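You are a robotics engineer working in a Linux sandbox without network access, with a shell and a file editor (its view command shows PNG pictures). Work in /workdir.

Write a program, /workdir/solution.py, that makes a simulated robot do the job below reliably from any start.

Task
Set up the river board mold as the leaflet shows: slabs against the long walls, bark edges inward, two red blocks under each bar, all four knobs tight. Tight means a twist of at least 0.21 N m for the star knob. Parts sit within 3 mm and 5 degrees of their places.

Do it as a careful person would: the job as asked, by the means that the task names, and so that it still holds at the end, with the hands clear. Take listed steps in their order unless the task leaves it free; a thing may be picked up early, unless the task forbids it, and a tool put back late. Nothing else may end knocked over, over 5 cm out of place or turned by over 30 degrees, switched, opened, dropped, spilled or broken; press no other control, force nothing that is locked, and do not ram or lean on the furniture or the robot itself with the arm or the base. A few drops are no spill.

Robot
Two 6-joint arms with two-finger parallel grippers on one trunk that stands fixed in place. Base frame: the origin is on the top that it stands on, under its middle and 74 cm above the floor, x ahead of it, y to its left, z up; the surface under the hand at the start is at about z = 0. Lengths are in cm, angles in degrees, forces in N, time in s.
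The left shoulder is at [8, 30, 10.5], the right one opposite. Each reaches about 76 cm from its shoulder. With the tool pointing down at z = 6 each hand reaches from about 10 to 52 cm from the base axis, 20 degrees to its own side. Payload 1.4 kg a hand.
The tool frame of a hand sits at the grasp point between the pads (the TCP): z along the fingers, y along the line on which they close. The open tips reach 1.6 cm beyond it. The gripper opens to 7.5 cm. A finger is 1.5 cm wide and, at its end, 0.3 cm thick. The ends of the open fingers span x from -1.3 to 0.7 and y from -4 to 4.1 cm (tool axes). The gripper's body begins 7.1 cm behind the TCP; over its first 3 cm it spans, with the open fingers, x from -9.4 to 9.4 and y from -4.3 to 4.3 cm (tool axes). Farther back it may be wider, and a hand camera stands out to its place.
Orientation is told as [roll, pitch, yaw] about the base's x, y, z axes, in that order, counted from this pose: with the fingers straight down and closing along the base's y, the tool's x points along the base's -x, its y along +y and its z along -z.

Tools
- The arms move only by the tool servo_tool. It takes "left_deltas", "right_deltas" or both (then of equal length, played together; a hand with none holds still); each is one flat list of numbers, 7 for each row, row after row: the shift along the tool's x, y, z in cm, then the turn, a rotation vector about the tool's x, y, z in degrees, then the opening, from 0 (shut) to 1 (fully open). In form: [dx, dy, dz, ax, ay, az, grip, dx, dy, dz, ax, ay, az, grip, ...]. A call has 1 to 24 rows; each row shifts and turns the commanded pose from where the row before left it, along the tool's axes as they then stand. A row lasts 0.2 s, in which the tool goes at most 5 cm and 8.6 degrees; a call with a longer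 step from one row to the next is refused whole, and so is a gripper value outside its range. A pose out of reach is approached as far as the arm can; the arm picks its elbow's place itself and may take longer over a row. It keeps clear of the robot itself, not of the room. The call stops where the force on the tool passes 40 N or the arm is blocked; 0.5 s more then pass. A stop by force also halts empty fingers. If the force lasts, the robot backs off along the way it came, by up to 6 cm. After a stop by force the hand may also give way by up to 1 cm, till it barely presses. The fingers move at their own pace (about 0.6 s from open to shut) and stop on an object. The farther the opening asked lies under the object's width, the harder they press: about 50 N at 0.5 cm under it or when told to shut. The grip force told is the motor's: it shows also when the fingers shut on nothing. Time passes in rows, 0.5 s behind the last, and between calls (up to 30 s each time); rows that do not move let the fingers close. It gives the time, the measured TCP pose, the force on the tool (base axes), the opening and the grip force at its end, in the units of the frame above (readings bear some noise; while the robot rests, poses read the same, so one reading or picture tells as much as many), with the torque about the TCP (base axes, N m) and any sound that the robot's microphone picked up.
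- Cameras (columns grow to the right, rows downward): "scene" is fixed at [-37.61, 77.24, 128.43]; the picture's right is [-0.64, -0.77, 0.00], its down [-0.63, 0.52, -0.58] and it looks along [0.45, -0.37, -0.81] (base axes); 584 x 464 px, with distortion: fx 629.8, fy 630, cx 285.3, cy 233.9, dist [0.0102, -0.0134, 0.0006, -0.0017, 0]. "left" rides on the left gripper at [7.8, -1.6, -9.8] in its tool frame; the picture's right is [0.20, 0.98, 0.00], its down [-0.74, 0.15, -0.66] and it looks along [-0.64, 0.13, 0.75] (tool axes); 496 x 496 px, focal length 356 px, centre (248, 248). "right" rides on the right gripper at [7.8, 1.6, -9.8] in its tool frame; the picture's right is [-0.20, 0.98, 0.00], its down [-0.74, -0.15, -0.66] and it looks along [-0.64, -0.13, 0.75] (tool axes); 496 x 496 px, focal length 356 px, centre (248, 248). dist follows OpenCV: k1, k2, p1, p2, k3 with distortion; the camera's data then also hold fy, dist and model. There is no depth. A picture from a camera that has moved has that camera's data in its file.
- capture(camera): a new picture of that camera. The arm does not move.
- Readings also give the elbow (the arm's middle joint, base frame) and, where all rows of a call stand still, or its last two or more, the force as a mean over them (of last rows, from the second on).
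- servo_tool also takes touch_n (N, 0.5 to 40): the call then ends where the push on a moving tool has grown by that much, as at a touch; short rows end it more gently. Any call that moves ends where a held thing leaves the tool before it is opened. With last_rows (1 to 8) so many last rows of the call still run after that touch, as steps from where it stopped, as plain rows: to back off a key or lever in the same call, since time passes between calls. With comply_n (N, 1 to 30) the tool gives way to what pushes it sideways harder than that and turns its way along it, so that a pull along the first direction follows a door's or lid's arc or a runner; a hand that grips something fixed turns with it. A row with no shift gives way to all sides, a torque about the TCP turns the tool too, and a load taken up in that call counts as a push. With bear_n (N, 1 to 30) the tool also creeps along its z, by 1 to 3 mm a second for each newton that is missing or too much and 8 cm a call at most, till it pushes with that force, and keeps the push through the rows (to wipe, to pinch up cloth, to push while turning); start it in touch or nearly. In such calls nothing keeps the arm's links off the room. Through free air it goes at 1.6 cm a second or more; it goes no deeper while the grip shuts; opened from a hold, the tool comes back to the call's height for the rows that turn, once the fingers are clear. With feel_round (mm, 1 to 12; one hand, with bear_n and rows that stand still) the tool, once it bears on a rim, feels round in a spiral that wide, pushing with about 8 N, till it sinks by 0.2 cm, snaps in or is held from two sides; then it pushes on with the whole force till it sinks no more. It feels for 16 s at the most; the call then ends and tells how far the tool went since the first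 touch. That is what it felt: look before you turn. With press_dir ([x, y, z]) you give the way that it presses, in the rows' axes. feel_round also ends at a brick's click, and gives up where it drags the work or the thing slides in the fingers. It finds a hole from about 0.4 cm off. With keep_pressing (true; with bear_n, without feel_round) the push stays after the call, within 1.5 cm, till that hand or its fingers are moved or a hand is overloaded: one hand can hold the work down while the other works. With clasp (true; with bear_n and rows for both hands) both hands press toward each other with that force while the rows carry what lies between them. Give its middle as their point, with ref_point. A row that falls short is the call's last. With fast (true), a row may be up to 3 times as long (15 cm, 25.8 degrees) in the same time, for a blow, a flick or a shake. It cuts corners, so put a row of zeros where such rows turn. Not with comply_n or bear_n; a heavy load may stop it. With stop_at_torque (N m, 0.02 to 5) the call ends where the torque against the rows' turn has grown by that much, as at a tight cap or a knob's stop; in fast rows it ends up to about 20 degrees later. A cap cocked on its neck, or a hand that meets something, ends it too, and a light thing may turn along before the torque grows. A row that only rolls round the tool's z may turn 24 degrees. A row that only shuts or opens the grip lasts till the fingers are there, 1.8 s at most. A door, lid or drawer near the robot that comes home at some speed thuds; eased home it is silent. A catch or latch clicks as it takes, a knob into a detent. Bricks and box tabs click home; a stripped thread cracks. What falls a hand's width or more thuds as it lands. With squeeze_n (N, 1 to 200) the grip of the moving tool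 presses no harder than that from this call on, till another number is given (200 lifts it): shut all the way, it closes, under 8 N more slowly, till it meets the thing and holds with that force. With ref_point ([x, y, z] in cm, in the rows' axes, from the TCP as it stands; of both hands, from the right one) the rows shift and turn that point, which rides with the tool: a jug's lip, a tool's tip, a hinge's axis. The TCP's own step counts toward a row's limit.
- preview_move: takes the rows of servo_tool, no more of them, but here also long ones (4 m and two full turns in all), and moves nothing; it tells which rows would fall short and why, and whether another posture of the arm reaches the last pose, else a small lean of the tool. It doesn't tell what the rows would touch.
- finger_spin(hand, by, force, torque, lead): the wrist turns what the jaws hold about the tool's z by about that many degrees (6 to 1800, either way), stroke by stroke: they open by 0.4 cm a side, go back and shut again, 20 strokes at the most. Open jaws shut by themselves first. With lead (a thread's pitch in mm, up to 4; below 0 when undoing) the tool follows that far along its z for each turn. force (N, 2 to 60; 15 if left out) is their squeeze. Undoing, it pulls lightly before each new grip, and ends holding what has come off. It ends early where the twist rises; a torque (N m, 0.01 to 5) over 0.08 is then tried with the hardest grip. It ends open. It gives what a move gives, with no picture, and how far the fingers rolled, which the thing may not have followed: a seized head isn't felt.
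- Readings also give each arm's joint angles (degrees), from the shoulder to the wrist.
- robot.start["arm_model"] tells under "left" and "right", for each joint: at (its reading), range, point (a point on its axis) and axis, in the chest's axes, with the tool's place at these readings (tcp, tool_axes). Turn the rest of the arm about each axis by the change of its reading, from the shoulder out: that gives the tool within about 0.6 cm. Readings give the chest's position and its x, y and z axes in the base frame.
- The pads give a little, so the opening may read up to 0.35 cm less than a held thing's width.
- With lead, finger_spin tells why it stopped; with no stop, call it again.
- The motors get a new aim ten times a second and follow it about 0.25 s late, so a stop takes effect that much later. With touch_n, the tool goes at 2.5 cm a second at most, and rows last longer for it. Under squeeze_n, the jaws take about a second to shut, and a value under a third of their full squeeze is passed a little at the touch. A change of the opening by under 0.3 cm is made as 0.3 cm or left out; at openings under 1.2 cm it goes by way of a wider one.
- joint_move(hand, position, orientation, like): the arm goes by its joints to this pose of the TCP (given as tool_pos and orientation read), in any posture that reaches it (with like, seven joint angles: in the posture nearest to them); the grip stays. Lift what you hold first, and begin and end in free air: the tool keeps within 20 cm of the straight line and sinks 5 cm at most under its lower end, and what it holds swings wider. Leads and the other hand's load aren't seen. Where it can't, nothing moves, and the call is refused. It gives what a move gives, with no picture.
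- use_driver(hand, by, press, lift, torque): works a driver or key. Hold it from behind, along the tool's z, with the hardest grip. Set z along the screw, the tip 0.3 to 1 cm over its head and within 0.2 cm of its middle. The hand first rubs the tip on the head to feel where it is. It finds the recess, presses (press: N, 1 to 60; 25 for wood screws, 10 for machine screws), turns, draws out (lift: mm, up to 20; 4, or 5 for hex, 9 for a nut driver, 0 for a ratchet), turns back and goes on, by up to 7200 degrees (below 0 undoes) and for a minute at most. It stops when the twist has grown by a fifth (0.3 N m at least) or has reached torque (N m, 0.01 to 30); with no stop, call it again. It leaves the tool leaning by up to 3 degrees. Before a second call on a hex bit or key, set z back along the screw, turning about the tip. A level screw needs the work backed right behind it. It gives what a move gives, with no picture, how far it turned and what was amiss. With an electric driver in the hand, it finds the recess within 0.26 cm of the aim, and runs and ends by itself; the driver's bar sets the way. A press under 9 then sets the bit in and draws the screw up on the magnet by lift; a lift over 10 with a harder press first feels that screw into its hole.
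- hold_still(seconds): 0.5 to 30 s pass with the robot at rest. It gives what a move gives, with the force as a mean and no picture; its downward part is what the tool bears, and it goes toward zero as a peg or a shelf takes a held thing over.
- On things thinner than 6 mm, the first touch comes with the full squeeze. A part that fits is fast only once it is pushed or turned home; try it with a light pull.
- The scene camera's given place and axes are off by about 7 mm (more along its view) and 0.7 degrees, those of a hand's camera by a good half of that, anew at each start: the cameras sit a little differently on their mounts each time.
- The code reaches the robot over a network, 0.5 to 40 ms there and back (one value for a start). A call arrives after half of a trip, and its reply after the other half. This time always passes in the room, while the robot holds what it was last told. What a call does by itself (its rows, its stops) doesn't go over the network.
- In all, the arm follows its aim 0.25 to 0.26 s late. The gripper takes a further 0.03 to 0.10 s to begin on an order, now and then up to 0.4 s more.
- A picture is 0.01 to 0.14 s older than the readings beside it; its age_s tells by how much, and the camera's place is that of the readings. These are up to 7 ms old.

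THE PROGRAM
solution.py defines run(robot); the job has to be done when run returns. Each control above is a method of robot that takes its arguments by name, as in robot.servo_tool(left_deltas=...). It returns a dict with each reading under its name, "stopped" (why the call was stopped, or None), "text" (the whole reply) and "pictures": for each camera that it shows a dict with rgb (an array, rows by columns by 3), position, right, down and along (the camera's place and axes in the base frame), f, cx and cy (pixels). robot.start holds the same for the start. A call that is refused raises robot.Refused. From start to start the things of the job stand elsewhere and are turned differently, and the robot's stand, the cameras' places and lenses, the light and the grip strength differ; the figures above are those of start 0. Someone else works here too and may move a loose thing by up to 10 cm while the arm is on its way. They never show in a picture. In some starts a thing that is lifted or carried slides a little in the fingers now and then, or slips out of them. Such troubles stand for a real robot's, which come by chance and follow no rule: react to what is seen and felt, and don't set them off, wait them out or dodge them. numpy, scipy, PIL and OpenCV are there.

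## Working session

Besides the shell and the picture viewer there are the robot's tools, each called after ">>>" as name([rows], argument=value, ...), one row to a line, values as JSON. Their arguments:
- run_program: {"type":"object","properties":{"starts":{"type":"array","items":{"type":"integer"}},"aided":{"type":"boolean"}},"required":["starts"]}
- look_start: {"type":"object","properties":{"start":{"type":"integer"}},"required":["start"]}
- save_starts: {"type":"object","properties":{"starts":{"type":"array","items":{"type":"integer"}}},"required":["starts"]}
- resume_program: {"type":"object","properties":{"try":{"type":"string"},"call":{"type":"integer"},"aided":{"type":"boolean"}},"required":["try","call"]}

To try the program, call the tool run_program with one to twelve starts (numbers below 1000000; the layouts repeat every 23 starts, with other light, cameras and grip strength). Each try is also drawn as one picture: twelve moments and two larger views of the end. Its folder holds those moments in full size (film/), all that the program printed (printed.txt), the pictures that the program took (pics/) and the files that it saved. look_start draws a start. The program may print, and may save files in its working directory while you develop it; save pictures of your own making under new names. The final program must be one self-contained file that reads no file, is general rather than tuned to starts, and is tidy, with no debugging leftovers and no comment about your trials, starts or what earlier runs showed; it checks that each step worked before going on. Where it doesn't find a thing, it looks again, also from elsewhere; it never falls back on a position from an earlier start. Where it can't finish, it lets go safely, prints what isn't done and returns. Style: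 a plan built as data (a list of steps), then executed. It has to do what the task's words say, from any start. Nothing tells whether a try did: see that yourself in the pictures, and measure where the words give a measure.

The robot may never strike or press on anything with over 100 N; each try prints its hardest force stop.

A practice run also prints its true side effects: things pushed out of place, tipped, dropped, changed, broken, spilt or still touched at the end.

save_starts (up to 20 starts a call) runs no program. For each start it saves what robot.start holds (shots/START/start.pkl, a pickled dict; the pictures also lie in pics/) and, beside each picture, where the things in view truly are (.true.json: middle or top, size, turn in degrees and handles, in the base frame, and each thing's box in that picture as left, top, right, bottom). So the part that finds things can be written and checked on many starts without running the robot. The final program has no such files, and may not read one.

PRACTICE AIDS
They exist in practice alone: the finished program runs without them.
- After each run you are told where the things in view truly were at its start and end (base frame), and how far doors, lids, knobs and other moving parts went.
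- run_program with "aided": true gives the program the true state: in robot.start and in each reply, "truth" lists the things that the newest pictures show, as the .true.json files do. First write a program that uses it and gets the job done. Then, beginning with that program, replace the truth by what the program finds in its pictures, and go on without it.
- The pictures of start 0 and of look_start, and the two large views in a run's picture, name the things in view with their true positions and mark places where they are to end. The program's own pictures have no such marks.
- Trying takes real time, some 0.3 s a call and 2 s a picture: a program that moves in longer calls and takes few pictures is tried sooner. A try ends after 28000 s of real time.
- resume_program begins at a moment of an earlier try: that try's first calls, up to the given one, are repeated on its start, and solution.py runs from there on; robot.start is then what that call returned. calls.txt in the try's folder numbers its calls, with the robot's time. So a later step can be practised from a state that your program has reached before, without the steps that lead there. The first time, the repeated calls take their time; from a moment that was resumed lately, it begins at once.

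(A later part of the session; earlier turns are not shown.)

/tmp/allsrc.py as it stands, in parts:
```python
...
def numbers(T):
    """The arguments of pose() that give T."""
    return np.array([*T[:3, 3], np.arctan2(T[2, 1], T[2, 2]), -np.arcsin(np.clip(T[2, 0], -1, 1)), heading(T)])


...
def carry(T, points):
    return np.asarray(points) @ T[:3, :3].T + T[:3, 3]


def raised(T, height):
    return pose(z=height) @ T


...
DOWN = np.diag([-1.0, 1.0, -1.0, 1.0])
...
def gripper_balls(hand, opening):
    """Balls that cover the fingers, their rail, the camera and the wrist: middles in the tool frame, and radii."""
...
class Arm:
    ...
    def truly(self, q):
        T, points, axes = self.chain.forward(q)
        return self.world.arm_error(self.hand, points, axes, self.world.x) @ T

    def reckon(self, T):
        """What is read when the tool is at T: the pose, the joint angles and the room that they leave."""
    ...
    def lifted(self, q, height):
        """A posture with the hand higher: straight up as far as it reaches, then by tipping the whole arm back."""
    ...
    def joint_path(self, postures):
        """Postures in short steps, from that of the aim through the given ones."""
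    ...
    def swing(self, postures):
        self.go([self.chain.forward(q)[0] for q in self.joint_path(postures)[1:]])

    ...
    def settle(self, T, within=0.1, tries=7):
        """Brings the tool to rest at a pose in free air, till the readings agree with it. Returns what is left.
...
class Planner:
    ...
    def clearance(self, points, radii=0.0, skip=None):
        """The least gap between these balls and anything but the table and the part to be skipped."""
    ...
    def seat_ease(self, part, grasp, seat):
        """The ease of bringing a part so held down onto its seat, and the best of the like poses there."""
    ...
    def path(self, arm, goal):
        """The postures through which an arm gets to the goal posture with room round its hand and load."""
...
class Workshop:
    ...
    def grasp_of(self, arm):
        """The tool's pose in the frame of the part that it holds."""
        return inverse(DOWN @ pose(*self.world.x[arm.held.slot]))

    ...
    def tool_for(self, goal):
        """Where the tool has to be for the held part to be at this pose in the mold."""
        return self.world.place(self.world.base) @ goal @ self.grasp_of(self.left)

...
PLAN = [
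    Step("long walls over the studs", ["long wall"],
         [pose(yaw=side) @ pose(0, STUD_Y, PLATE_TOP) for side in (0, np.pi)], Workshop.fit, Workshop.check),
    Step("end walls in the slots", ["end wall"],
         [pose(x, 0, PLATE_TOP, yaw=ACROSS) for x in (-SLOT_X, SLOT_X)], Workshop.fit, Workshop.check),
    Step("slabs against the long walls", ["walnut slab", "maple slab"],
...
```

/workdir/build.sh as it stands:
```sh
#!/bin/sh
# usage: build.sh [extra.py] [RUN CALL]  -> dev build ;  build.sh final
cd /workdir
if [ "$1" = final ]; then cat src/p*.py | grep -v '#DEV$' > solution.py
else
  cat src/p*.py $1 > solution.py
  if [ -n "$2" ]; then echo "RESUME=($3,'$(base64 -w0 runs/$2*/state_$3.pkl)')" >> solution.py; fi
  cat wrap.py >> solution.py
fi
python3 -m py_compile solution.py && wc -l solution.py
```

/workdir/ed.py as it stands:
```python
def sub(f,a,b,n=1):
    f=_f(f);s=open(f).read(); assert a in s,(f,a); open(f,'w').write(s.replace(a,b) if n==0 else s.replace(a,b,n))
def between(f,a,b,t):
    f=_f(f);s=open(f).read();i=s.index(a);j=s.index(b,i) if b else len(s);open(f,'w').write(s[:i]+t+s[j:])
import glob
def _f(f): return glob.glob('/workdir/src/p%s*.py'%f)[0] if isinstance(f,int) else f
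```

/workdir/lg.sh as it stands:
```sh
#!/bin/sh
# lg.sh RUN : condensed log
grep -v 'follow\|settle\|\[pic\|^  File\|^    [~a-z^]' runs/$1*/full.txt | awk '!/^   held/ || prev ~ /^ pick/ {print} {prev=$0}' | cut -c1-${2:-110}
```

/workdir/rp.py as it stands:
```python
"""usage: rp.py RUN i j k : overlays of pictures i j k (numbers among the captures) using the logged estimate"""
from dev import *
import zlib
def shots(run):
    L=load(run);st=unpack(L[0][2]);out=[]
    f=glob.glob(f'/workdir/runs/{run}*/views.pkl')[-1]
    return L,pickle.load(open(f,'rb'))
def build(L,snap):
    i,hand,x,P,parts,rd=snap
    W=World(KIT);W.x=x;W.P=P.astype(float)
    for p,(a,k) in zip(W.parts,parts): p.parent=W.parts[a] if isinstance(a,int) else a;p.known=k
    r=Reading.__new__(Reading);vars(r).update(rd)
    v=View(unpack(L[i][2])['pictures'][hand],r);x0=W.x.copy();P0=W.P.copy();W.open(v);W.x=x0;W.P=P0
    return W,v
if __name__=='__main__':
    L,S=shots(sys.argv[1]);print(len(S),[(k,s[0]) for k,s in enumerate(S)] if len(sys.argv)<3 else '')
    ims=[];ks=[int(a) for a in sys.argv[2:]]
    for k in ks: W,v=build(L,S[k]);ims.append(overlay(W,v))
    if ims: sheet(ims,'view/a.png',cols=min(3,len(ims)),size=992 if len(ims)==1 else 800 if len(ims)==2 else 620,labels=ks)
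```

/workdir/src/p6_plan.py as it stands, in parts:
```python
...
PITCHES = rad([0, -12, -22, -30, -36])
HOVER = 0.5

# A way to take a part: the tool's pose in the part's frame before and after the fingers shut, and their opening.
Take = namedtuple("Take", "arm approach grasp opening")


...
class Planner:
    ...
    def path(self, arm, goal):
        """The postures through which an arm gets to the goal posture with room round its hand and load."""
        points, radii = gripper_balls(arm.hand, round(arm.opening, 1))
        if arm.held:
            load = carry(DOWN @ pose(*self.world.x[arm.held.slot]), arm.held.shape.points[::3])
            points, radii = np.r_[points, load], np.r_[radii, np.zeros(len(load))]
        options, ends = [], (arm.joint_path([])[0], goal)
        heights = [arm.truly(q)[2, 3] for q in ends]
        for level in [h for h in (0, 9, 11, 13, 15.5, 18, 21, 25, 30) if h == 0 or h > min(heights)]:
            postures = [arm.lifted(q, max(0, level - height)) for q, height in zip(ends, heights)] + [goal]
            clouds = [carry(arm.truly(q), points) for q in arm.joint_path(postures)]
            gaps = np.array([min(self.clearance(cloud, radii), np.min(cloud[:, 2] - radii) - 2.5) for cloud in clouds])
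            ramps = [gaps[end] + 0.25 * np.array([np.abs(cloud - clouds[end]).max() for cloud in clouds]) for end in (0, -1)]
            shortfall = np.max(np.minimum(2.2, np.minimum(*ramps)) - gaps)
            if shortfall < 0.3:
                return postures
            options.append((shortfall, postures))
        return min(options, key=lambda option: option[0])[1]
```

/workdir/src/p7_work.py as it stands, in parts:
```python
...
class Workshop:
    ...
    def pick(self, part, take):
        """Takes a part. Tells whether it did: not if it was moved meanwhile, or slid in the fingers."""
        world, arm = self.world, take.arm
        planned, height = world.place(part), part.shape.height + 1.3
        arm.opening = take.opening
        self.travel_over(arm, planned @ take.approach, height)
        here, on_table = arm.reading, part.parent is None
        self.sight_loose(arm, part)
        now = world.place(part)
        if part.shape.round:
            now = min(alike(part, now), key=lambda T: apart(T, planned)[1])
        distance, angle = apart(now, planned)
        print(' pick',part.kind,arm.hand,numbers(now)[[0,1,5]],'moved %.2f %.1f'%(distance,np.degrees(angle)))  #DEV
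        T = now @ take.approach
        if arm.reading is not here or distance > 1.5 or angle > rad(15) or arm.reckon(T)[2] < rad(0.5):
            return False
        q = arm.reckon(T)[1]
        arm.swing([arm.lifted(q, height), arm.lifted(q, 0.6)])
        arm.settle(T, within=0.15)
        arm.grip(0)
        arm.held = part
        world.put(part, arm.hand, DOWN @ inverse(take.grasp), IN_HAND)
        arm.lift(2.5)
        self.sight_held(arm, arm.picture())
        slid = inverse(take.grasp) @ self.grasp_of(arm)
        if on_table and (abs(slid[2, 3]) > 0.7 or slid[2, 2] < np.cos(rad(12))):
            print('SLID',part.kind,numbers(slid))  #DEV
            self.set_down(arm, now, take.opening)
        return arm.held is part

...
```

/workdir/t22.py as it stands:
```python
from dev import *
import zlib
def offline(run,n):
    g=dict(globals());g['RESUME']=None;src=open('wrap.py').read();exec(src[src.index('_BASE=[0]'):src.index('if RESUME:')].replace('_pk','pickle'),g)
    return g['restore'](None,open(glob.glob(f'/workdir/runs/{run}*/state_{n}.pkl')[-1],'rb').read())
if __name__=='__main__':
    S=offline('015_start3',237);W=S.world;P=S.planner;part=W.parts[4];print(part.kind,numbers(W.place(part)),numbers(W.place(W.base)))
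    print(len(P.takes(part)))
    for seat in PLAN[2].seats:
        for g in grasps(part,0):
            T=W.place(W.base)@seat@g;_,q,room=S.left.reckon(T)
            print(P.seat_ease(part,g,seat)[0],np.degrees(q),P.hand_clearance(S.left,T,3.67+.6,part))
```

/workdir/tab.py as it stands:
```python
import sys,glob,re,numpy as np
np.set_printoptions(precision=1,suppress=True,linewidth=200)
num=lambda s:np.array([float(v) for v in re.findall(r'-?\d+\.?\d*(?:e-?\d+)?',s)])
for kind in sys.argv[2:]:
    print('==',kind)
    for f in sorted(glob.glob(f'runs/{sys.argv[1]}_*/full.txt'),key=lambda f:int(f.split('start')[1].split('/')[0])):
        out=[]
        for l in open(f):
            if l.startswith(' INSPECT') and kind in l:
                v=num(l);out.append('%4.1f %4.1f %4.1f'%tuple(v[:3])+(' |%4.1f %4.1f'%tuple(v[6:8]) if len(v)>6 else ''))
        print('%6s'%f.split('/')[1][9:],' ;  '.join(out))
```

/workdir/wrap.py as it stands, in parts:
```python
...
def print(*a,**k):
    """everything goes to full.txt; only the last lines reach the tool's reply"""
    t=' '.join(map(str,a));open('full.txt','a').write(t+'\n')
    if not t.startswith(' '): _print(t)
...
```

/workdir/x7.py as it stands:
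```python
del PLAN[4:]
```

View /workdir/view/a.png

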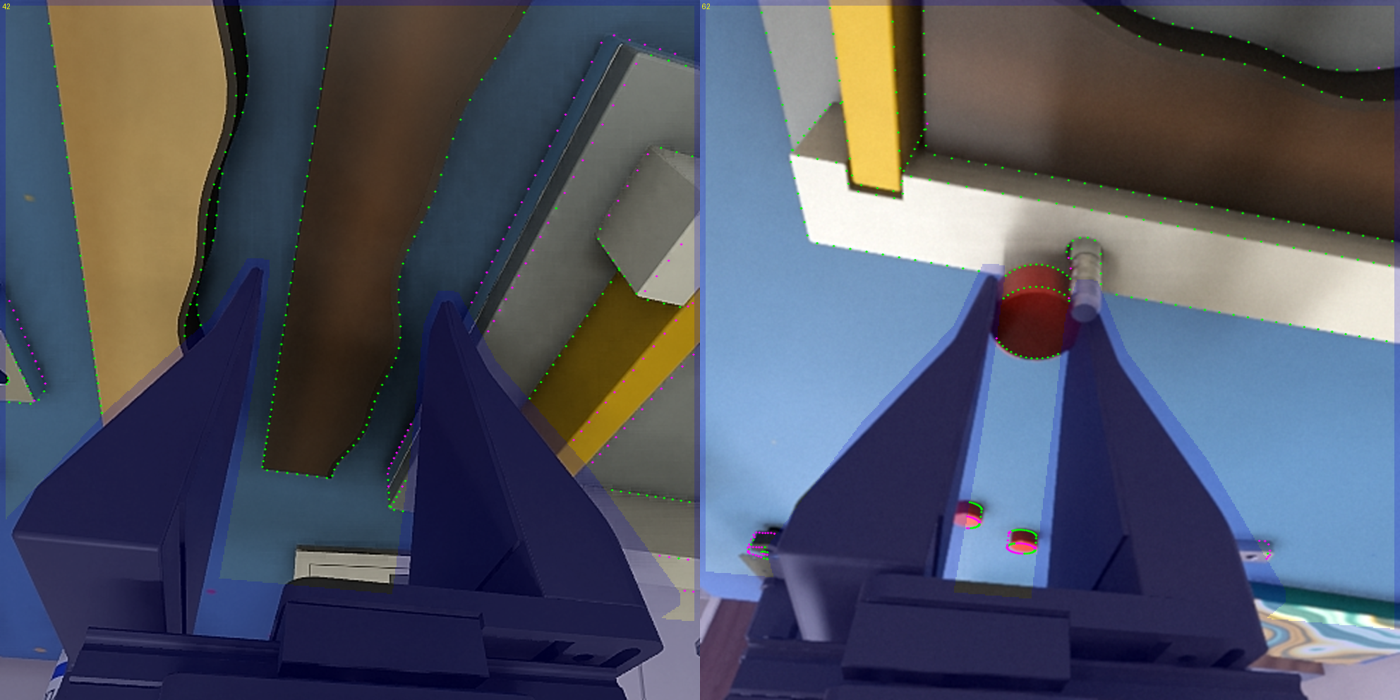

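```bash
cd /workdir; cat > t31.py <<'EOF'
from t22 import *
from rp import shots,build
def at(run,state,pic):
    S=offline(run,state);L,V=shots(run);W,v=build(L,V[pic]);w=S.world;w.x,w.P=W.x,W.P
    for p,q in zip(w.parts,W.parts):
        p.known=q.known;p.parent=w.parts[W.parts.index(q.parent)] if isinstance(q.parent,Part) else q.parent
    a=S.arms[v.reading.hand];a.reading=v.reading;a.aim=v.reading.tool
    a.held=next((p for p in w.parts if p.parent==a.hand),None);a.opening=0 if a.held else v.reading.opening
    return S,a,v
if __name__=='__main__':
    S,a,v=at('023_start14',237,61);P=S.planner
    for seat in PLAN[3].seats:
        ease,goal=P.seat_ease(a.held,S.grasp_of(a),seat);T=S.tool_for(raised(goal,.5));q=a.lifted(a.reckon(T)[1],1.5)
        print(ease,numbers(T@DOWN),np.degrees(q))
        post=P.path(a,q);print([a.truly(p)[2,3] for p in post])
        pts,rr=gripper_balls('left',0.0)
        print([round(P.clearance(carry(a.truly(x),pts),rr),1) for x in a.joint_path(post)])
EOF
python3 t31.py
```

```text
1.594421491428243 [43.08 38.77  6.56  0.01  0.03  1.54] [-19.85  29.37  78.29  75.98  88.36  68.12]
[np.float64(10.987059610110725), np.float64(10.9988512691821), np.float64(8.055699031920728)]
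[np.float64(-0.0), np.float64(0.1), np.float64(0.2), np.float64(0.1), np.float64(-0.0), np.float64(1.4), np.float64(3.2), np.float64(5.2), np.float64(7.2), np.float64(8.7), np.float64(8.7), np.float64(8.8), np.float64(8.8), np.float64(8.9), np.float64(8.9), np.float64(8.9), np.float64(9.4), np.float64(9.1), np.float64(8.3), np.float64(7.3), np.float64(6.1), np.float64(4.9), np.float64(3.6), np.float64(2.4), np.float64(2.3), np.float64(2.2), np.float64(4.1), np.float64(3.9), np.float64(2.4), np.float64(1.8), np.float64(1.1)]
1.6486728612901072 [42.69 31.53  6.56  0.01  0.03 -1.6 ] [  5.51  21.68  89.61  71.01  91.42 -86.52]
[np.float64(10.987059610110725), np.float64(10.997571397150901), np.float64(8.060450675800057)]
[np.float64(-0.0), np.float64(0.1), np.float64(0.2), np.float64(0.1), np.float64(-0.0), np.float64(-0.5), np.float64(-0.7), np.float64(-0.8), np.float64(-0.5), np.float64(-0.0), np.float64(0.9), np.float64(2.0), np.float64(3.3), np.float64(4.8), np.float64(6.5), np.float64(8.3), np.float64(8.5), np.float64(8.5), np.float64(9.3), np.float64(10.0), np.float64(10.7), np.float64(10.5), np.float64(10.1), np.float64(8.9), np.float64(7.6), np.float64(7.4), np.float64(6.3), np.float64(5.0), np.float64(4.3), np.float64(3.4), np.float64(2.4), np.float64(2.0), np.float64(2.0), np.float64(1.9), np.float64(2.4), np.float64(1.8), np.float64(1.1)]
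1.5600527997220563 [31.08 39.1   6.55  0.01  0.03  1.54] [-28.56   5.77 109.27  68.92  88.68  59.41]
[np.float64(8.988972996319957), np.float64(8.998606192720125), np.float64(8.050503085570163)]
[np.float64(-0.0), np.float64(0.1), np.float64(0.1), np.float64(-0.0), np.float64(0.9), np.float64(2.2), np.float64(3.7), np.float64(5.3), np.float64(6.7), np.float64(6.4), np.float64(6.4), np.float64(6.4), np.float64(7.1), np.float64(8.3), np.float64(8.3), np.float64(8.1), np.float64(7.3), np.float64(6.5), np.float64(5.5), np.float64(4.5), np.float64(3.7), np.float64(3.0), np.float64(2.3), np.float64(2.1), np.float64(1.9), np.float64(1.8), np.float64(2.3), np.float64(3.4), np.float64(3.3), np.float64(2.2), np.float64(1.3), np.float64(1.1)]
1.6273212914185304 [30.69 31.86  6.56  0.01  0.03 -1.6 ] [  7.33  -3.97 119.3   67.23  91.4  -84.7 ]
[np.float64(3.6864978324298896), np.float64(8.055766913039024), np.float64(8.055766913039024)]
[np.float64(-0.0), np.float64(-0.0), np.float64(-0.8), np.float64(-1.4), np.float64(-1.7), np.float64(-1.6), np.float64(-1.1), np.float64(-0.2), np.float64(1.1), np.float64(2.5), np.float64(4.1), np.float64(5.8), np.float64(7.6), np.float64(8.0), np.float64(8.9), np.float64(9.1), np.float64(8.1), np.float64(7.7), np.float64(6.8), np.float64(5.8), np.float64(5.4), np.float64(4.4), np.float64(3.2), np.float64(3.3), np.float64(2.3), np.float64(1.3), np.float64(0.6), np.float64(0.5), np.float64(0.1), np.float64(-0.2), np.float64(0.3), np.float64(1.1), np.float64(1.1)]
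```

```bash
cd /workdir; cat > e2.py <<'EOF'
from ed import *
between(6,'        options, ends = [], (arm.joint_path',None,'''        options, ends = [], (arm.joint_path([])[0], goal)
        heights = [arm.truly(q)[2, 3] for q in ends]
        levels = [level for level in (0, 9, 11, 13, 15.5, 18, 21, 25, 30) if level == 0 or level > min(heights)]
        for stages, level in itertools.product(STAGES, levels):
            first, last = (arm.lifted(q, max(0, level - height)) for q, height in zip(ends, heights))
            postures = [first + (last - first) * np.r_[[way] * 5, roll] for way, roll in stages] + [goal]
            clouds = [carry(arm.truly(q), points) for q in arm.joint_path(postures)]
            gaps = np.array([min(self.clearance(cloud, radii), np.min(cloud[:, 2] - radii) - 2.5) for cloud in clouds])
            ramps = [gaps[end] + 0.25 * np.array([np.abs(cloud - clouds[end]).max() for cloud in clouds]) for end in (0, -1)]
            shortfalls = np.maximum(np.minimum(2.2, np.minimum(*ramps)) - gaps, 0)
            if shortfalls.max() < 0.3:
                return postures
            options.append((np.sum(shortfalls ** 2), postures))
        print('  tight path %.2f'%min(o[0] for o in options))  #DEV
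        return min(options, key=lambda option: option[0])[1]


''')
sub(6,'HOVER = 0.5\n','''HOVER = 0.5

# Shares of a path's way and of its wrist roll: rolling all along, or only in the middle of the way.
STAGES = ([(0, 0), (1, 1)], [(0, 0), (0.3, 0), (0.7, 1), (1, 1)])
''')
sub(7,'''        q = arm.reckon(T)[1]
        arm.swing([arm.lifted(q, height), arm.lifted(q, 0.6)])
        arm.settle(T, within=0.15)
''','''        arm.settle(arm.truly(arm.lifted(arm.reckon(T)[1], height)), within=0.3)
        arm.settle(T, within=0.15)
''')
EOF
python3 e2.py; time python3 t31.py | sed 's/np.float64//g'; ./build.sh x7.py
```

```text
1.594421491428243 [43.08 38.77  6.56  0.01  0.03  1.54] [-19.85  29.37  78.29  75.98  88.36  68.12]
  tight path 1.46
[(10.987059610110725), (11.507233244667518), (11.567213493088557), (10.9988512691821), (8.055699031920728)]
[(-0.0), (0.1), (0.2), (0.1), (-0.0), (1.6), (3.5), (5.5), (7.6), (8.6), (8.7), (8.7), (8.8), (8.8), (8.9), (8.9), (8.9), (9.4), (9.1), (8.3), (7.5), (6.1), (5.1), (3.9), (2.5), (2.3), (2.3), (2.3), (4.5), (3.6), (2.4), (1.8), (1.1)]
1.6486728612901072 [42.69 31.53  6.56  0.01  0.03 -1.6 ] [  5.51  21.68  89.61  71.01  91.42 -86.52]
  tight path 1.40
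[(10.987059610110725), (11.126788277958264), (11.24950801586742), (10.9975713971509), (8.060450675800057)]
[(-0.0), (0.1), (0.2), (0.1), (-0.0), (1.5), (3.3), (5.3), (7.3), (8.4), (8.4), (8.4), (8.4), (8.4), (8.4), (8.5), (8.3), (8.4), (8.5), (8.5), (8.5), (8.5), (8.6), (9.2), (9.6), (10.0), (10.4), (10.7), (10.9), (10.5), (10.3), (9.7), (9.2), (8.7), (8.2), (7.7), (7.5), (7.5), (7.5), (7.5), (7.2), (5.3), (4.1), (2.2), (2.0), (2.0), (2.4), (1.8), (1.1)]
1.5600527997220563 [31.08 39.1   6.55  0.01  0.03  1.54] [-28.56   5.77 109.27  68.92  88.68  59.41]
  tight path 2.23
[(10.987059610110725), (10.995976450685554), (8.050503085570163)]
[(-0.0), (0.1), (0.2), (0.1), (-0.0), (0.9), (2.2), (3.7), (5.3), (6.9), (8.4), (8.4), (8.4), (8.4), (8.5), (9.9), (9.1), (8.3), (7.4), (6.5), (5.7), (4.9), (3.6), (2.8), (2.2), (2.1), (2.1), (2.5), (4.2), (4.1), (3.4), (2.4), (1.8), (1.1)]
1.6273212914185304 [30.69 31.86  6.56  0.01  0.03 -1.6 ] [  7.33  -3.97 119.3   67.23  91.4  -84.7 ]
  tight path 1.74
[(10.987059610110725), (11.084663500726906), (11.196988223848154), (10.995734401300636), (8.055766913039024)]
[(-0.0), (0.1), (0.2), (0.1), (-0.0), (0.9), (2.2), (3.6), (5.1), (6.7), (8.4), (7.5), (6.7), (6.1), (5.6), (5.4), (5.5), (5.8), (6.3), (7.1), (8.2), (9.3), (10.7), (10.4), (9.3), (8.4), (7.7), (7.2), (7.1), (7.2), (7.5), (7.5), (7.4), (6.9), (6.5), (6.1), (5.7), (5.3), (4.9), (4.6), (4.4), (3.5), (2.1), (2.0), (2.0), (2.0), (2.4), (1.8), (1.1)]
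1629 solution.py
real	0m5.018s
user	0m5.101s
sys	0m0.102s
```

>>> run_program(starts=[1,2,5,18,19,20], aided=true)

```text
start 1: the program ran to its end; ended at 522 s after 405 calls; force stops 0; side effects: none; picture: runs/026_start1/film.png
truly, at the start (base frame, cm): mold base middle [31.7, 29.6, 3.8], turned -86.0 degrees; long white wall middle [31.4, 50.7, 1.5], turned -1.0 degrees; yellow end wall middle [32.6, 72.9, 1.5], turned -81.0 degrees; clamp bar middle [35.3, 61.8, 0.5], turned -86.0 degrees; long white wall middle [37.7, 56.3, 1.5], turned 5.0 degrees; yellow end wall middle [39.5, 66.8, 1.5], turned -82.0 degrees; clamp bar middle [37.7, -3.7, 0.5], turned -88.0 degrees; dark walnut slab middle [31.9, 9.4, 0.9], turned -180.0 degrees; pale maple slab middle [35.0, 2.6, 0.9], turned 180.0 degrees; red block middle [20.9, -6.3, 0.6], turned 102.0 degrees; red block middle [28.5, -14.6, 0.6], turned -113.0 degrees; red block middle [49.5, 3.7, 0.6], turned 85.0 degrees; red block middle [43.2, -15.1, 0.6], turned -48.0 degrees; star knob middle [23.0, 72.8, 1.0], turned -83.0 degrees; star knob middle [40.4, 80.3, 1.0], turned 66.0 degrees; star knob middle [11.8, -17.8, 1.0], turned -79.0 degrees
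truly, at the end (base frame, cm): mold base middle [31.7, 29.6, 3.8], turned -86.0 degrees; long white wall middle [24.7, 29.0, 3.7], turned 94.0 degrees; yellow end wall middle [32.6, 18.1, 3.7], turned -86.0 degrees; clamp bar middle [35.3, 61.8, 0.5], turned -86.0 degrees; long white wall middle [38.8, 30.1, 3.7], turned -86.0 degrees; yellow end wall middle [30.9, 41.1, 3.7], turned -86.0 degrees; clamp bar middle [37.7, -3.7, 0.5], turned -88.0 degrees; dark walnut slab middle [35.4, 30.1, 3.1], turned -86.0 degrees; pale maple slab middle [28.1, 29.4, 3.1], turned 94.0 degrees; red block middle [28.2, 23.4, 4.6], turned 105.0 degrees; red block middle [27.4, 35.3, 4.6], turned -139.0 degrees; red block middle [36.1, 23.9, 4.6], turned 179.0 degrees; red block middle [35.1, 35.9, 4.6], turned -45.0 degrees; star knob middle [23.0, 72.8, 1.0], turned -83.0 degrees; star knob middle [40.4, 80.3, 1.0], turned 66.0 degrees; star knob middle [11.8, -17.8, 1.0], turned -79.0 degrees
survey 17 [-0.59 -0.19  0.02  0.08 -1.32 -0.5 ]
The mold is set up.
calls 406 pics 83 real 798 robot 736

start 2: the program ran to its end; ended at 588 s after 459 calls; force stops 0; side effects: none; picture: runs/026_start2/film.png
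truly, at the start (base frame, cm): mold base middle [28.5, 32.9, 3.8], turned 1.0 degrees; long white wall middle [32.1, 49.8, 1.5], turned 10.0 degrees; yellow end wall middle [21.3, 74.2, 1.5], turned 74.0 degrees; clamp bar middle [28.6, 63.6, 0.5], turned -96.0 degrees; long white wall middle [38.9, 57.5, 1.5], turned -3.0 degrees; yellow end wall middle [40.6, 68.5, 1.5], turned -88.0 degrees; clamp bar middle [40.1, -4.6, 0.5], turned -99.0 degrees; dark walnut slab middle [35.4, 16.1, 0.9], turned -176.0 degrees; pale maple slab middle [23.4, 3.2, 0.9], turned 2.0 degrees; red block middle [21.5, -5.3, 0.6], turned -102.0 degrees; red block middle [14.1, -8.4, 0.6], turned 38.0 degrees; red block middle [40.5, -13.0, 0.6], turned -112.0 degrees; red block middle [44.9, -11.3, 0.6], turned 176.0 degrees; star knob middle [24.5, 81.7, 1.0], turned 168.0 degrees; star knob middle [31.3, 77.2, 1.0], turned 39.0 degrees; star knob middle [19.8, -15.7, 1.0], turned 147.0 degrees
truly, at the end (base frame, cm): mold base middle [28.5, 32.9, 3.8], turned 1.0 degrees; long white wall middle [28.4, 40.0, 3.7], turned 1.0 degrees; yellow end wall middle [40.1, 33.2, 3.7], turned -179.0 degrees; clamp bar middle [28.6, 63.6, 0.5], turned -96.0 degrees; long white wall middle [28.7, 25.8, 3.7], turned -179.0 degrees; yellow end wall middle [17.1, 32.4, 3.7], turned 1.0 degrees; clamp bar middle [40.1, -4.6, 0.5], turned -99.0 degrees; dark walnut slab middle [28.7, 29.3, 3.1], turned -179.0 degrees; pale maple slab middle [28.5, 36.6, 3.1], turned 1.0 degrees; red block middle [34.5, 37.0, 4.6], turned 170.0 degrees; red block middle [22.4, 36.8, 4.6], turned -49.0 degrees; red block middle [34.7, 29.1, 4.6], turned -169.0 degrees; red block middle [22.7, 28.8, 4.6], turned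 -93.0 degrees; star knob middle [24.5, 81.7, 1.0], turned 168.0 degrees; star knob middle [31.3, 77.2, 1.0], turned 39.0 degrees; star knob middle [19.8, -15.7, 1.0], turned 147.0 degrees
survey 17 [-0.59  0.11  0.65  1.52 -0.08 -1.35]
Trouble with the block: the block is off its place
The mold is set up.
calls 460 pics 94 real 903 robot 833

start 5: the program ran to its end; ended at 391 s after 281 calls; force stops 1, the hardest at 40 N; side effects: none; picture: runs/026_start5/film.png
truly, at the start (base frame, cm): mold base middle [33.3, 30.9, 3.8], turned -88.0 degrees; long white wall middle [22.1, 49.8, 1.5], turned 3.0 degrees; yellow end wall middle [24.3, 69.4, 1.5], turned -85.0 degrees; clamp bar middle [32.1, 64.1, 0.5], turned -81.0 degrees; long white wall middle [33.9, 57.1, 1.5], turned -5.0 degrees; yellow end wall middle [43.7, 78.0, 1.5], turned 10.0 degrees; clamp bar middle [39.7, -6.4, 0.5], turned -90.0 degrees; dark walnut slab middle [33.1, 8.9, 0.9], turned -173.0 degrees; pale maple slab middle [29.1, 1.0, 0.9], turned -176.0 degrees; red block middle [14.0, -10.6, 0.6], turned -78.0 degrees; red block middle [28.7, -13.1, 0.6], turned 52.0 degrees; red block middle [33.3, -15.5, 0.6], turned 13.0 degrees; red block middle [39.8, -19.2, 0.6], turned -4.0 degrees; star knob middle [23.4, 81.5, 1.0], turned 48.0 degrees; star knob middle [30.8, 75.5, 1.0], turned 0.0 degrees; star knob middle [7.6, -10.9, 1.0], turned -120.0 degrees
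truly, at the end (base frame, cm): mold base middle [33.3, 30.9, 3.8], turned -88.0 degrees; long white wall middle [26.2, 30.7, 3.7], turned 92.0 degrees; clamp bar middle [32.1, 64.1, 0.5], turned -81.0 degrees; long white wall middle [40.4, 31.1, 3.7], turned -88.0 degrees; yellow end wall middle [33.8, 19.3, 3.7], turned -88.0 degrees; clamp bar middle [39.7, -6.4, 0.5], turned -90.0 degrees; dark walnut slab middle [37.0, 31.2, 3.1], turned -88.0 degrees; pale maple slab middle [31.5, 31.3, 4.6], turned 94.0 degrees; red block middle [14.0, -10.6, 0.6], turned -78.0 degrees; red block middle [28.7, -13.1, 0.6], turned 52.0 degrees; red block middle [33.3, -15.5, 0.6], turned 13.0 degrees; red block middle [39.8, -19.2, 0.6], turned -4.0 degrees; star knob middle [23.4, 81.5, 1.0], turned 48.0 degrees; star knob middle [30.8, 75.5, 1.0], turned 0.0 degrees; star knob middle [7.6, -10.9, 1.0], turned -120.0 degrees; star knob middle [15.7, -19.3, 1.0], turned 54.0 degrees
survey 17 [ 0.25 -0.23  0.06  0.92  2.27  2.21]
Trouble with the maple slab: the left arm was stopped: stopped in row 1 (left hand): the force on the tool passed its limit at 40 N (the readings are from after the stop); the commanded pose is now the measured one
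Trouble with the maple slab: no way to carry the maple slab was found
Trouble with the maple slab: no way to carry the maple slab was found
Trouble with the maple slab: no way to carry the maple slab was found
Trouble with the maple slab: no way to carry the maple slab was found
Not done: slabs against the long walls; blocks on the slabs
calls 282 pics 58 real 609 robot 554

start 18: the program ran to its end; ended at 473 s after 229 calls; force stops 0; side effects: none; picture: runs/026_start18/film.png
truly, at the start (base frame, cm): mold base middle [31.8, 30.1, 3.8], turned 2.0 degrees; long white wall middle [31.2, 44.4, 1.5], turned 2.0 degrees; yellow end wall middle [5.7, 47.7, 1.5], turned -38.0 degrees; clamp bar middle [30.7, 56.9, 0.5], turned -92.0 degrees; long white wall middle [32.7, 51.5, 1.5], turned 4.0 degrees; yellow end wall middle [35.3, 67.5, 1.5], turned 19.0 degrees; clamp bar middle [33.8, -10.1, 0.5], turned -91.0 degrees; dark walnut slab middle [24.4, 5.4, 0.9], turned 5.0 degrees; pale maple slab middle [27.3, -2.1, 0.9], turned 180.0 degrees; red block middle [4.7, -7.6, 0.6], turned -161.0 degrees; red block middle [17.2, -9.6, 0.6], turned -95.0 degrees; red block middle [36.6, -22.7, 0.6], turned 115.0 degrees; red block middle [53.5, -1.5, 0.6], turned 21.0 degrees; star knob middle [4.9, 67.7, 1.0], turned -169.0 degrees; star knob middle [19.4, 62.6, 1.0], turned -97.0 degrees; star knob middle [19.4, -21.9, 1.0], turned 46.0 degrees
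truly, at the end (base frame, cm): mold base middle [31.8, 30.1, 3.8], turned 2.0 degrees; long white wall middle [31.6, 37.1, 3.7], turned 1.0 degrees; yellow end wall middle [5.7, 47.7, 1.5], turned -38.0 degrees; clamp bar middle [30.7, 56.9, 0.5], turned -92.0 degrees; long white wall middle [32.0, 23.1, 3.7], turned -177.0 degrees; yellow end wall middle [20.4, 29.7, 3.7], turned -178.0 degrees; clamp bar middle [33.8, -10.1, 0.5], turned -91.0 degrees; dark walnut slab middle [24.4, 5.4, 0.9], turned 5.0 degrees; pale maple slab middle [27.3, -2.1, 0.9], turned 180.0 degrees; red block middle [4.7, -7.6, 0.6], turned -161.0 degrees; red block middle [17.2, -9.6, 0.6], turned -95.0 degrees; red block middle [36.6, -22.7, 0.6], turned 115.0 degrees; red block middle [53.5, -1.5, 0.6], turned 21.0 degrees; star knob middle [4.9, 67.7, 1.0], turned -169.0 degrees; star knob middle [19.4, 62.6, 1.0], turned -97.0 degrees; star knob middle [19.4, -21.9, 1.0], turned 46.0 degrees
survey 15 [ 0.28 -0.35 -0.08 -2.09  2.86  3.47]
Trouble with the end wall: no way to carry the end wall was found
Trouble with the end wall: no way to carry the end wall was found
Trouble with the end wall: no way to carry the end wall was found
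Trouble with the end wall: no way to carry the end wall was found
Trouble with the end wall: no way to carry the end wall was found
Not done: end walls in the slots; slabs against the long walls; blocks on the slabs
calls 230 pics 57 real 569 robot 514

start 19: the program ran to its end; ended at 556 s after 404 calls; force stops 0; side effects: none; picture: runs/026_start19/film.png
truly, at the start (base frame, cm): mold base middle [33.5, 30.4, 3.8], turned 79.0 degrees; long white wall middle [33.5, 51.1, 1.5], turned 1.0 degrees; yellow end wall middle [10.6, 64.7, 1.5], turned -53.0 degrees; clamp bar middle [35.6, 62.6, 0.5], turned -91.0 degrees; long white wall middle [34.2, 56.4, 1.5], turned -178.0 degrees; yellow end wall middle [36.2, 76.7, 1.5], turned -6.0 degrees; clamp bar middle [38.0, -5.4, 0.5], turned -83.0 degrees; dark walnut slab middle [32.4, 9.1, 0.9], turned -180.0 degrees; pale maple slab middle [31.4, 2.0, 0.9], turned 180.0 degrees; red block middle [13.0, -1.6, 0.6], turned -139.0 degrees; red block middle [25.9, -3.4, 0.6], turned -72.0 degrees; red block middle [33.0, -13.6, 0.6], turned -58.0 degrees; red block middle [40.8, -14.6, 0.6], turned 17.0 degrees; star knob middle [22.1, 69.7, 1.0], turned 172.0 degrees; star knob middle [25.6, 78.4, 1.0], turned 172.0 degrees; star knob middle [19.3, -12.6, 1.0], turned 102.0 degrees
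truly, at the end (base frame, cm): mold base middle [33.5, 30.4, 3.8], turned 79.0 degrees; long white wall middle [40.4, 29.0, 3.7], turned -101.0 degrees; yellow end wall middle [35.9, 41.6, 3.7], turned -101.0 degrees; clamp bar middle [35.6, 62.6, 0.5], turned -91.0 degrees; long white wall middle [26.5, 31.7, 3.7], turned 79.0 degrees; yellow end wall middle [31.4, 19.0, 3.7], turned -101.0 degrees; dark walnut slab middle [37.1, 29.8, 3.1], turned -101.0 degrees; pale maple slab middle [29.9, 31.1, 3.1], turned 79.0 degrees; red block middle [28.4, 25.3, 4.6], turned -32.0 degrees; red block middle [30.8, 36.9, 4.6], turned -84.0 degrees; red block middle [38.6, 35.5, 4.6], turned -70.0 degrees; red block middle [36.1, 23.7, 4.6], turned 5.0 degrees; star knob middle [19.3, -12.6, 1.0], turned 102.0 degrees; star knob middle [38.7, -21.8, 1.0], turned -50.0 degrees; yellow paint jar middle [28.0, -32.0, 5.1], turned -112.0 degrees; green paint jar middle [43.0, -30.0, 5.1], turned -96.0 degrees
survey 17 [ 0.17 -0.16 -0.15 -2.65 -2.64 -0.13]
The mold is set up.
calls 405 pics 83 real 824 robot 766

start 20: the program ran to its end; ended at 514 s after 393 calls; force stops 1, the hardest at 40 N; side effects: none; picture: runs/026_start20/film.png
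truly, at the start (base frame, cm): mold base middle [37.8, 30.9, 3.8], turned -88.0 degrees; long white wall middle [36.2, 51.6, 1.5], turned -3.0 degrees; yellow end wall middle [38.2, 60.4, 1.5], turned -89.0 degrees; clamp bar middle [32.0, 64.8, 0.5], turned -92.0 degrees; long white wall middle [35.0, 56.5, 1.5], turned 0.0 degrees; yellow end wall middle [46.3, 73.2, 1.5], turned -162.0 degrees; clamp bar middle [42.5, -4.0, 0.5], turned -98.0 degrees; dark walnut slab middle [34.7, 10.9, 0.9], turned -178.0 degrees; pale maple slab middle [41.4, 3.3, 0.9], turned -179.0 degrees; red block middle [21.8, -1.8, 0.6], turned 173.0 degrees; red block middle [31.2, -9.2, 0.6], turned -104.0 degrees; red block middle [45.3, -10.7, 0.6], turned -110.0 degrees; red block middle [26.4, -0.5, 0.6], turned -52.0 degrees; star knob middle [19.6, 76.8, 1.0], turned 101.0 degrees; star knob middle [28.3, 80.1, 1.0], turned 170.0 degrees; star knob middle [15.6, -20.4, 1.0], turned -176.0 degrees
truly, at the end (base frame, cm): mold base middle [37.8, 30.9, 3.8], turned -88.0 degrees; long white wall middle [30.7, 30.7, 3.7], turned 92.0 degrees; yellow end wall middle [37.4, 42.5, 3.7], turned -88.0 degrees; clamp bar middle [32.0, 64.8, 0.5], turned -92.0 degrees; long white wall middle [44.9, 31.2, 3.7], turned -88.0 degrees; yellow end wall middle [38.1, 19.4, 3.7], turned 92.0 degrees; clamp bar middle [42.5, -4.0, 0.5], turned -98.0 degrees; dark walnut slab middle [41.5, 31.1, 3.1], turned -88.0 degrees; pale maple slab middle [35.6, 31.4, 4.6], turned 93.0 degrees; red block middle [21.8, -1.8, 0.6], turned 173.0 degrees; red block middle [31.2, -9.2, 0.6], turned -104.0 degrees; red block middle [45.3, -10.7, 0.6], turned -110.0 degrees; red block middle [26.4, -0.5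, 0.6], turned -52.0 degrees; star knob middle [19.6, 76.8, 1.0], turned 101.0 degrees; star knob middle [28.3, 80.1, 1.0], turned 170.0 degrees; star knob middle [15.6, -20.4, 1.0], turned -176.0 degrees
survey 17 [ 0.45 -0.53 -0.08  0.47  1.94 -4.71]
Trouble with the end wall: the end wall does not show in the fingers
Trouble with the maple slab: the left arm was stopped: stopped in row 1 (left hand): the force on the tool passed its limit at 40 N (the readings are from after the stop); the commanded pose is now the measured one
Trouble with the maple slab: no way to carry the maple slab was found
Trouble with the maple slab: no way to carry the maple slab was found
Trouble with the maple slab: no way to carry the maple slab was found
Trouble with the maple slab: no way to carry the maple slab was found
Not done: slabs against the long walls; blocks on the slabs
calls 394 pics 73 real 861 robot 795
```

```bash
cd /workdir; python3 tab.py 026 slab block; grep -h laid runs/026*/full.txt | cut -c1-100; ./lg.sh 026_start5 | tail -32; ./lg.sh 026_start20 | tail -32
```

```text
== slab
     1 -0.7  0.8  0.2 |-1.4  0.7 ;  -1.8  0.6 -0.0 |-2.4  1.3 ;   0.7 -0.4 -0.0 | 1.5 -0.6 ;   0.4  0.2 -0.1 | 0.5  0.1
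     2  0.3  0.2  0.1 | 0.4  0.5 ;   0.2  0.1  0.1 | 0.7  1.0 ;  -0.3  0.5  0.1 |-0.6 -0.5 ;  -1.6  0.8 -0.0 |-1.4  0.0
     5 -0.6  0.5  0.1 |-0.2  0.5 ;  -2.2  0.6  0.0 |-1.7  1.1
    18 
    19 -0.5 -0.0  0.0 | 0.7  0.1 ;  -1.6  0.8 -0.0 |-1.0  0.5 ;   0.5  0.0 -0.1 | 0.7  0.1 ;  -0.2  0.2 -0.0 | 0.0  0.7
    20  0.7  1.0  0.1 | 0.8  0.5 ;  -0.6  0.9 -0.1 |-0.7  1.1
== block
     1 -0.0  0.2  0.0 |-0.2  0.6 ;   0.5  0.3  0.0 | 0.1 -0.1 ;  -0.7 -0.3  0.0 | 0.1 -0.9 ;  -0.5 -0.1  0.1 |-0.7  0.5
     2  0.4  0.7  0.1 |-0.9  0.7 ;  -4.6  0.2 -0.1 |-3.9  0.4 ;   1.4 -0.1  0.1 | 0.7  1.1 ;  -0.8 -0.7  0.0 |-1.0 -1.3 ;  -1.2 -0.1  0.0 |-1.1 -0.3
     5 
    18 
    19  0.5  0.1  0.0 | 0.8  1.1 ;   0.8 -0.4  0.0 | 0.1 -1.4 ;   0.8  0.5  0.1 | 1.3 -0.2 ;   0.1 -0.5  0.0 |-0.7 -0.8
    20 
  laid [-0.15 -0.09  1.64] ('true', array([-1.39,  0.65,  1.  ]))
  laid [ 0.08 -0.62  1.53] ('true', array([ 1.53, -0.55,  2.  ]))
  laid [0.03 0.38 1.36] ('true', array([-1.31, -0.34,  3.2 ]))
  laid [0.66 0.73 1.2 ] ('true', array([-0.76, -0.52,  3.2 ]))
  laid [-0.68 -0.32  2.78] ('true', array([-0.  , -1.91,  2.2 ]))
  laid [-0.3  -0.19  1.69] ('true', array([-0.76, -0.52,  3.2 ]))
  laid [-0.05 -0.55  1.68] ('true', array([0.71, 0.05, 1.  ]))
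  laid [0.13 0.37 1.01] ('true', array([0.71, 0.05, 1.  ]))
  laid [ 0.54 -0.36  1.07] ('true', array([1.17, 2.  , 2.2 ]))
  laid [ 0.43 -0.74  1.97] ('true', array([-0.89, -1.54,  4.2 ]))
  laid [0.38 0.49 2.5 ] ('true', array([-0.63, -0.59,  3.2 ]))
  laid [-0.03 -0.01  1.77] ('true', array([-1.68, -1.  ,  3.2 ]))
  laid [ 0.17 -0.06  1.58] ('true', array([0.4, 0.5, 1. ]))
  laid [-0.21 -0.24  2.5 ] ('true', array([-0.62, -0.49,  2.  ]))
  laid [0.5  0.33 1.1 ] ('true', array([-1.96, -0.28,  3.2 ]))
  laid [-0.14  0.66  1.6 ] ('true', array([-0.94,  0.34,  4.2 ]))
  laid [0.31 0.4  2.01] ('true', array([1.59, 0.6 , 1.2 ]))
  laid [ 0.47 -0.42  2.3 ] ('true', array([-0.98, -1.29,  3.2 ]))
  laid [-0.59  0.36  1.86] ('true', array([-1.06, -0.31,  3.2 ]))
  laid [-0.7   0.54  2.76] ('true', array([0.8 , 0.49, 4.  ]))
  laid [ 2.89 -2.23 11.79] ('true', array([ 5.73, -1.69, 15.  ]))
  laid [0.49 0.44 1.59] ('true', array([-0.2 ,  0.52,  1.  ]))
  laid [ 0.86 -3.83 11.72] ('true', array([ 4.63, -4.65, 15.  ]))
  align [-0.5   0.46 -0.97] [0.5  0.73 1.08]
  align [ 0.49  0.44 -0.41] [0.49 0.51 0.55]
  laid [0.49 0.44 1.59] ('true', array([-0.2 ,  0.52,  1.  ]))
 INSPECT walnut slab [-0.59  0.52  0.07] [0.59 0.89 0.08] ('true', array([-0.2 ,  0.52, -0.  ]))
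  push [-0.05  0.03  0.17] [-5.5 -0.3  0.8]
 INSPECT walnut slab [-2.25  0.58  0.03] [2.25 0.91 0.04] ('true', array([-1.71,  1.08, -0.  ]))
 == checkpoint 240  t=340
 pick maple slab left [29.47  1.15 -3.07] moved 0.32 0.2
   held [   0.15    0.22   -1.93    0.03    0.37 -180.22] 3.62
  align [ 1.5  -0.42 -0.45] [1.5  0.66 0.52]
  align [ 1.99 -3.06  9.13] [ 2.48  4.34 17.33]
  align [ 1.45 -3.41  9.48] [ 1.97  4.67 17.85]
  align [ 0.86 -3.83  9.72] [ 1.38  5.08 18.2 ]
  laid [ 0.86 -3.83 11.72] ('true', array([ 4.63, -4.65, 15.  ]))
Trouble with the maple slab: the left arm was stopped: stopped in row 1 (left hand): the force on the tool pas
 == checkpoint 273 trouble t=377
 == checkpoint 275  t=379
Trouble with the maple slab: no way to carry the maple slab was found
 == checkpoint 275 trouble t=379
 == checkpoint 277  t=381
Trouble with the maple slab: no way to carry the maple slab was found
 == checkpoint 277 trouble t=381
 == checkpoint 279  t=383
Trouble with the maple slab: no way to carry the maple slab was found
 == checkpoint 279 trouble t=383
 == checkpoint 279  t=383
Trouble with the maple slab: no way to carry the maple slab was found
 == checkpoint 279 trouble t=383
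 == checkpoint 279  t=383
Not done: slabs against the long walls; blocks on the slabs
calls 282 pics 58 real 609 robot 554

  align [-0.7   0.54  0.76] [0.7  0.62 1.07]
  laid [-0.7   0.54  2.76] ('true', array([0.8 , 0.49, 4.  ]))
 INSPECT walnut slab [0.72 1.02 0.06] [0.72 1.56 0.08] ('true', array([ 0.8 ,  0.49, -0.  ]))
  push [-0.    0.01  0.21] [-5.6  0.7  0. ]
 INSPECT walnut slab [-0.62  0.9  -0.11] [0.62 1.44 0.13] ('true', array([-0.71,  1.05, -0.  ]))
 == checkpoint 342  t=456
 pick maple slab left [41.38  3.54 -3.12] moved 0.07 0.2
   held [   0.59    0.2    -2.3    -0.12    1.02 -180.26] 3.61
  align [ 1.55 -0.85 -0.36] [1.55 1.01 0.51]
  align [ 0.04 -0.43 -0.49] [0.04 0.85 0.51]
  align [ 3.76 -1.33  9.01] [ 4.23  2.1  17.05]
  align [ 3.4  -1.82  9.1 ] [ 3.89  2.79 17.29]
  align [ 2.89 -2.23  9.79] [ 3.41  3.14 18.2 ]
  laid [ 2.89 -2.23 11.79] ('true', array([ 5.73, -1.69, 15.  ]))
Trouble with the maple slab: the left arm was stopped: stopped in row 1 (left hand): the force on the tool pas
 == checkpoint 385 trouble t=499
 == checkpoint 387  t=502
Trouble with the maple slab: no way to carry the maple slab was found
 == checkpoint 387 trouble t=502
 == checkpoint 389  t=504
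Trouble with the maple slab: no way to carry the maple slab was found
 == checkpoint 389 trouble t=504
 == checkpoint 391  t=506
Trouble with the maple slab: no way to carry the maple slab was found
 == checkpoint 391 trouble t=506
 == checkpoint 391  t=506
Trouble with the maple slab: no way to carry the maple slab was found
 == checkpoint 391 trouble t=506
 == checkpoint 391  t=506
Not done: slabs against the long walls; blocks on the slabs
calls 394 pics 73 real 861 robot 795
```

```bash
cd /workdir; grep -A32 'pick maple' runs/026_start20/full.txt | cut -c1-110 | grep -v 'pic \|follow' | head -40; grep -A32 'pick maple' runs/026_start5/full.txt | cut -c1-110 | grep -v 'pic \|follow' | head -30; python3 tab.py 026 'end wall' 'long wall'
```

```text
 pick maple slab left [41.38  3.54 -3.12] moved 0.07 0.2
   settle [-0.64 -0.04  3.23] [-0.26 -0.19 -0.15]
   settle [ 0.86 -1.34  3.23] [-0.45 -0.31 -0.15]
   settle [ 1.86 -0.54  2.43] [-0.34 -0.4   0.15]
   settle [-1.54  0.46 -1.17] [ 0.1   0.25 -0.06]
   settle [-0.99  0.74 -1.9 ] [0.19 0.47 0.03]
   settle [-0.89 -0.26 -1.9 ] [0.01 0.25 0.04]
   settle [ 0.31  1.44 -1.4 ] [0.02 0.15 0.14]
   settle [-2.59 -0.46 -1.2 ] [ 0.19  0.47 -0.17]
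   settle [ 0.21  1.04 -0.7 ] [0.02 0.15 0.14]
   held [   0.59    0.2    -2.3    -0.12    1.02 -180.26] 3.61
   held [   0.54    0.27   -2.31    0.12    0.97 -180.27] 3.6
   settle [-0.21 -0.35 -1.38] [-0.37  0.07  0.05]
   settle [-1.11 -1.15 -1.18] [-0.4   0.27 -0.06]
   settle [ 0.39 -0.65  0.22] [ 0.05 -0.08 -0.25]
   settle [0.69 0.55 0.02] [-0.05 -0.09  0.05]
   held [   0.56    0.29   -2.33    0.12    1.04 -180.22] 3.6
  align [ 1.55 -0.85 -0.36] [1.55 1.01 0.51]
   settle [ 0.36 -0.49 -0.56] [-0.02 -0.06  0.13]
   held [   0.56    0.3    -2.31    0.12    1.04 -180.23] 3.6
 pick maple slab left [29.47  1.15 -3.07] moved 0.32 0.2
   settle [ 3.22 -0.4   1.37] [-0.14 -0.31  0.4 ]
   settle [ 1.22 -1.3   1.47] [-0.14 -0.11 -0.2 ]
   settle [ 2.02 -0.36  1.22] [-0.06 -0.16  0.19]
   settle [ 0.62 -0.66  0.92] [-0.15 -0.26 -0.11]
   settle [1.12 0.24 0.62] [-0.06 -0.06  0.19]
   settle [ 0.92 -0.46  0.72] [-0.16 -0.16 -0.01]
   held [   0.15    0.22   -1.93    0.03    0.37 -180.22] 3.62
   held [   0.16    0.25   -1.94    0.26    0.36 -180.25] 3.62
   settle [-0.54  2.52 -0.59] [0.09 0.44 0.09]
   settle [ 0.26 -0.08 -0.49] [-0.    0.24 -0.  ]
   held [   0.15    0.27   -1.97    0.37    0.39 -180.26] 3.62
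  align [ 1.5  -0.42 -0.45] [1.5  0.66 0.52]
   settle [0.35 0.65 2.35] [ 0.45  0.16 -0.29]
   settle [0.85 1.75 0.45] [ 0.25 -0.04 -0.08]
   settle [0.75 0.15 0.35] [ 0.35 -0.04 -0.28]
   settle [2.12 1.64 9.24] [ 0.56 -0.53  0.13]
   settle [2.22 0.54 9.14] [ 0.56 -0.83 -0.16]
   settle [2.12 1.34 8.84] [ 0.46 -0.73  0.03]
   held [   0.07    0.31   -2.05    0.3    -5.76 -179.24] 3.6
  align [ 1.99 -3.06  9.13] [ 2.48  4.34 17.33]
== end wall
     1  0.1  0.1 -0.5 | 0.0  0.3 ;   0.9 -1.0  0.1 | 1.0 -0.3
     2 -0.3  0.1 -0.0 | 0.0  0.0 ;  -0.2  0.5 -1.9 |-3.0 -0.9
     5  1.0 -0.5  0.3 | 1.0 -1.0 ;   1.3 -1.1  0.4 | 0.9 -1.1
    18  0.3  0.4 -0.4 | 0.0  0.9
    19  1.4  0.2 -0.1 | 2.2 -0.5 ;   1.3 -0.1  0.1 | 1.1 -0.9
    20  0.1 -0.8  0.3 |-0.0 -0.9 ;  -0.8 -0.8 -0.7 |-1.0 -0.0
== long wall
     1 -0.6 -0.4  0.7 |-1.2 -0.8 ;   0.1 -0.1  1.2 |-0.1  0.2
     2 -0.9 -0.0  0.6 |-0.8  0.0 ;   0.1  0.3  0.4 |-0.8  0.0
     5  0.1 -0.1 -0.1 | 0.4 -1.0 ;   0.5  0.8  0.5 | 0.5  1.0
    18 -0.8 -0.1  1.0 |-0.6  0.1 ;   0.5  0.3  0.7 | 0.4  0.0
    19  0.1  0.3  0.4 | 0.6  0.4 ;  -0.2 -0.5  0.4 |-0.2 -0.8
    20 -0.6 -0.7  0.4 |-0.6 -0.9 ;  -1.0  0.5  1.2 |-0.6  0.1
```

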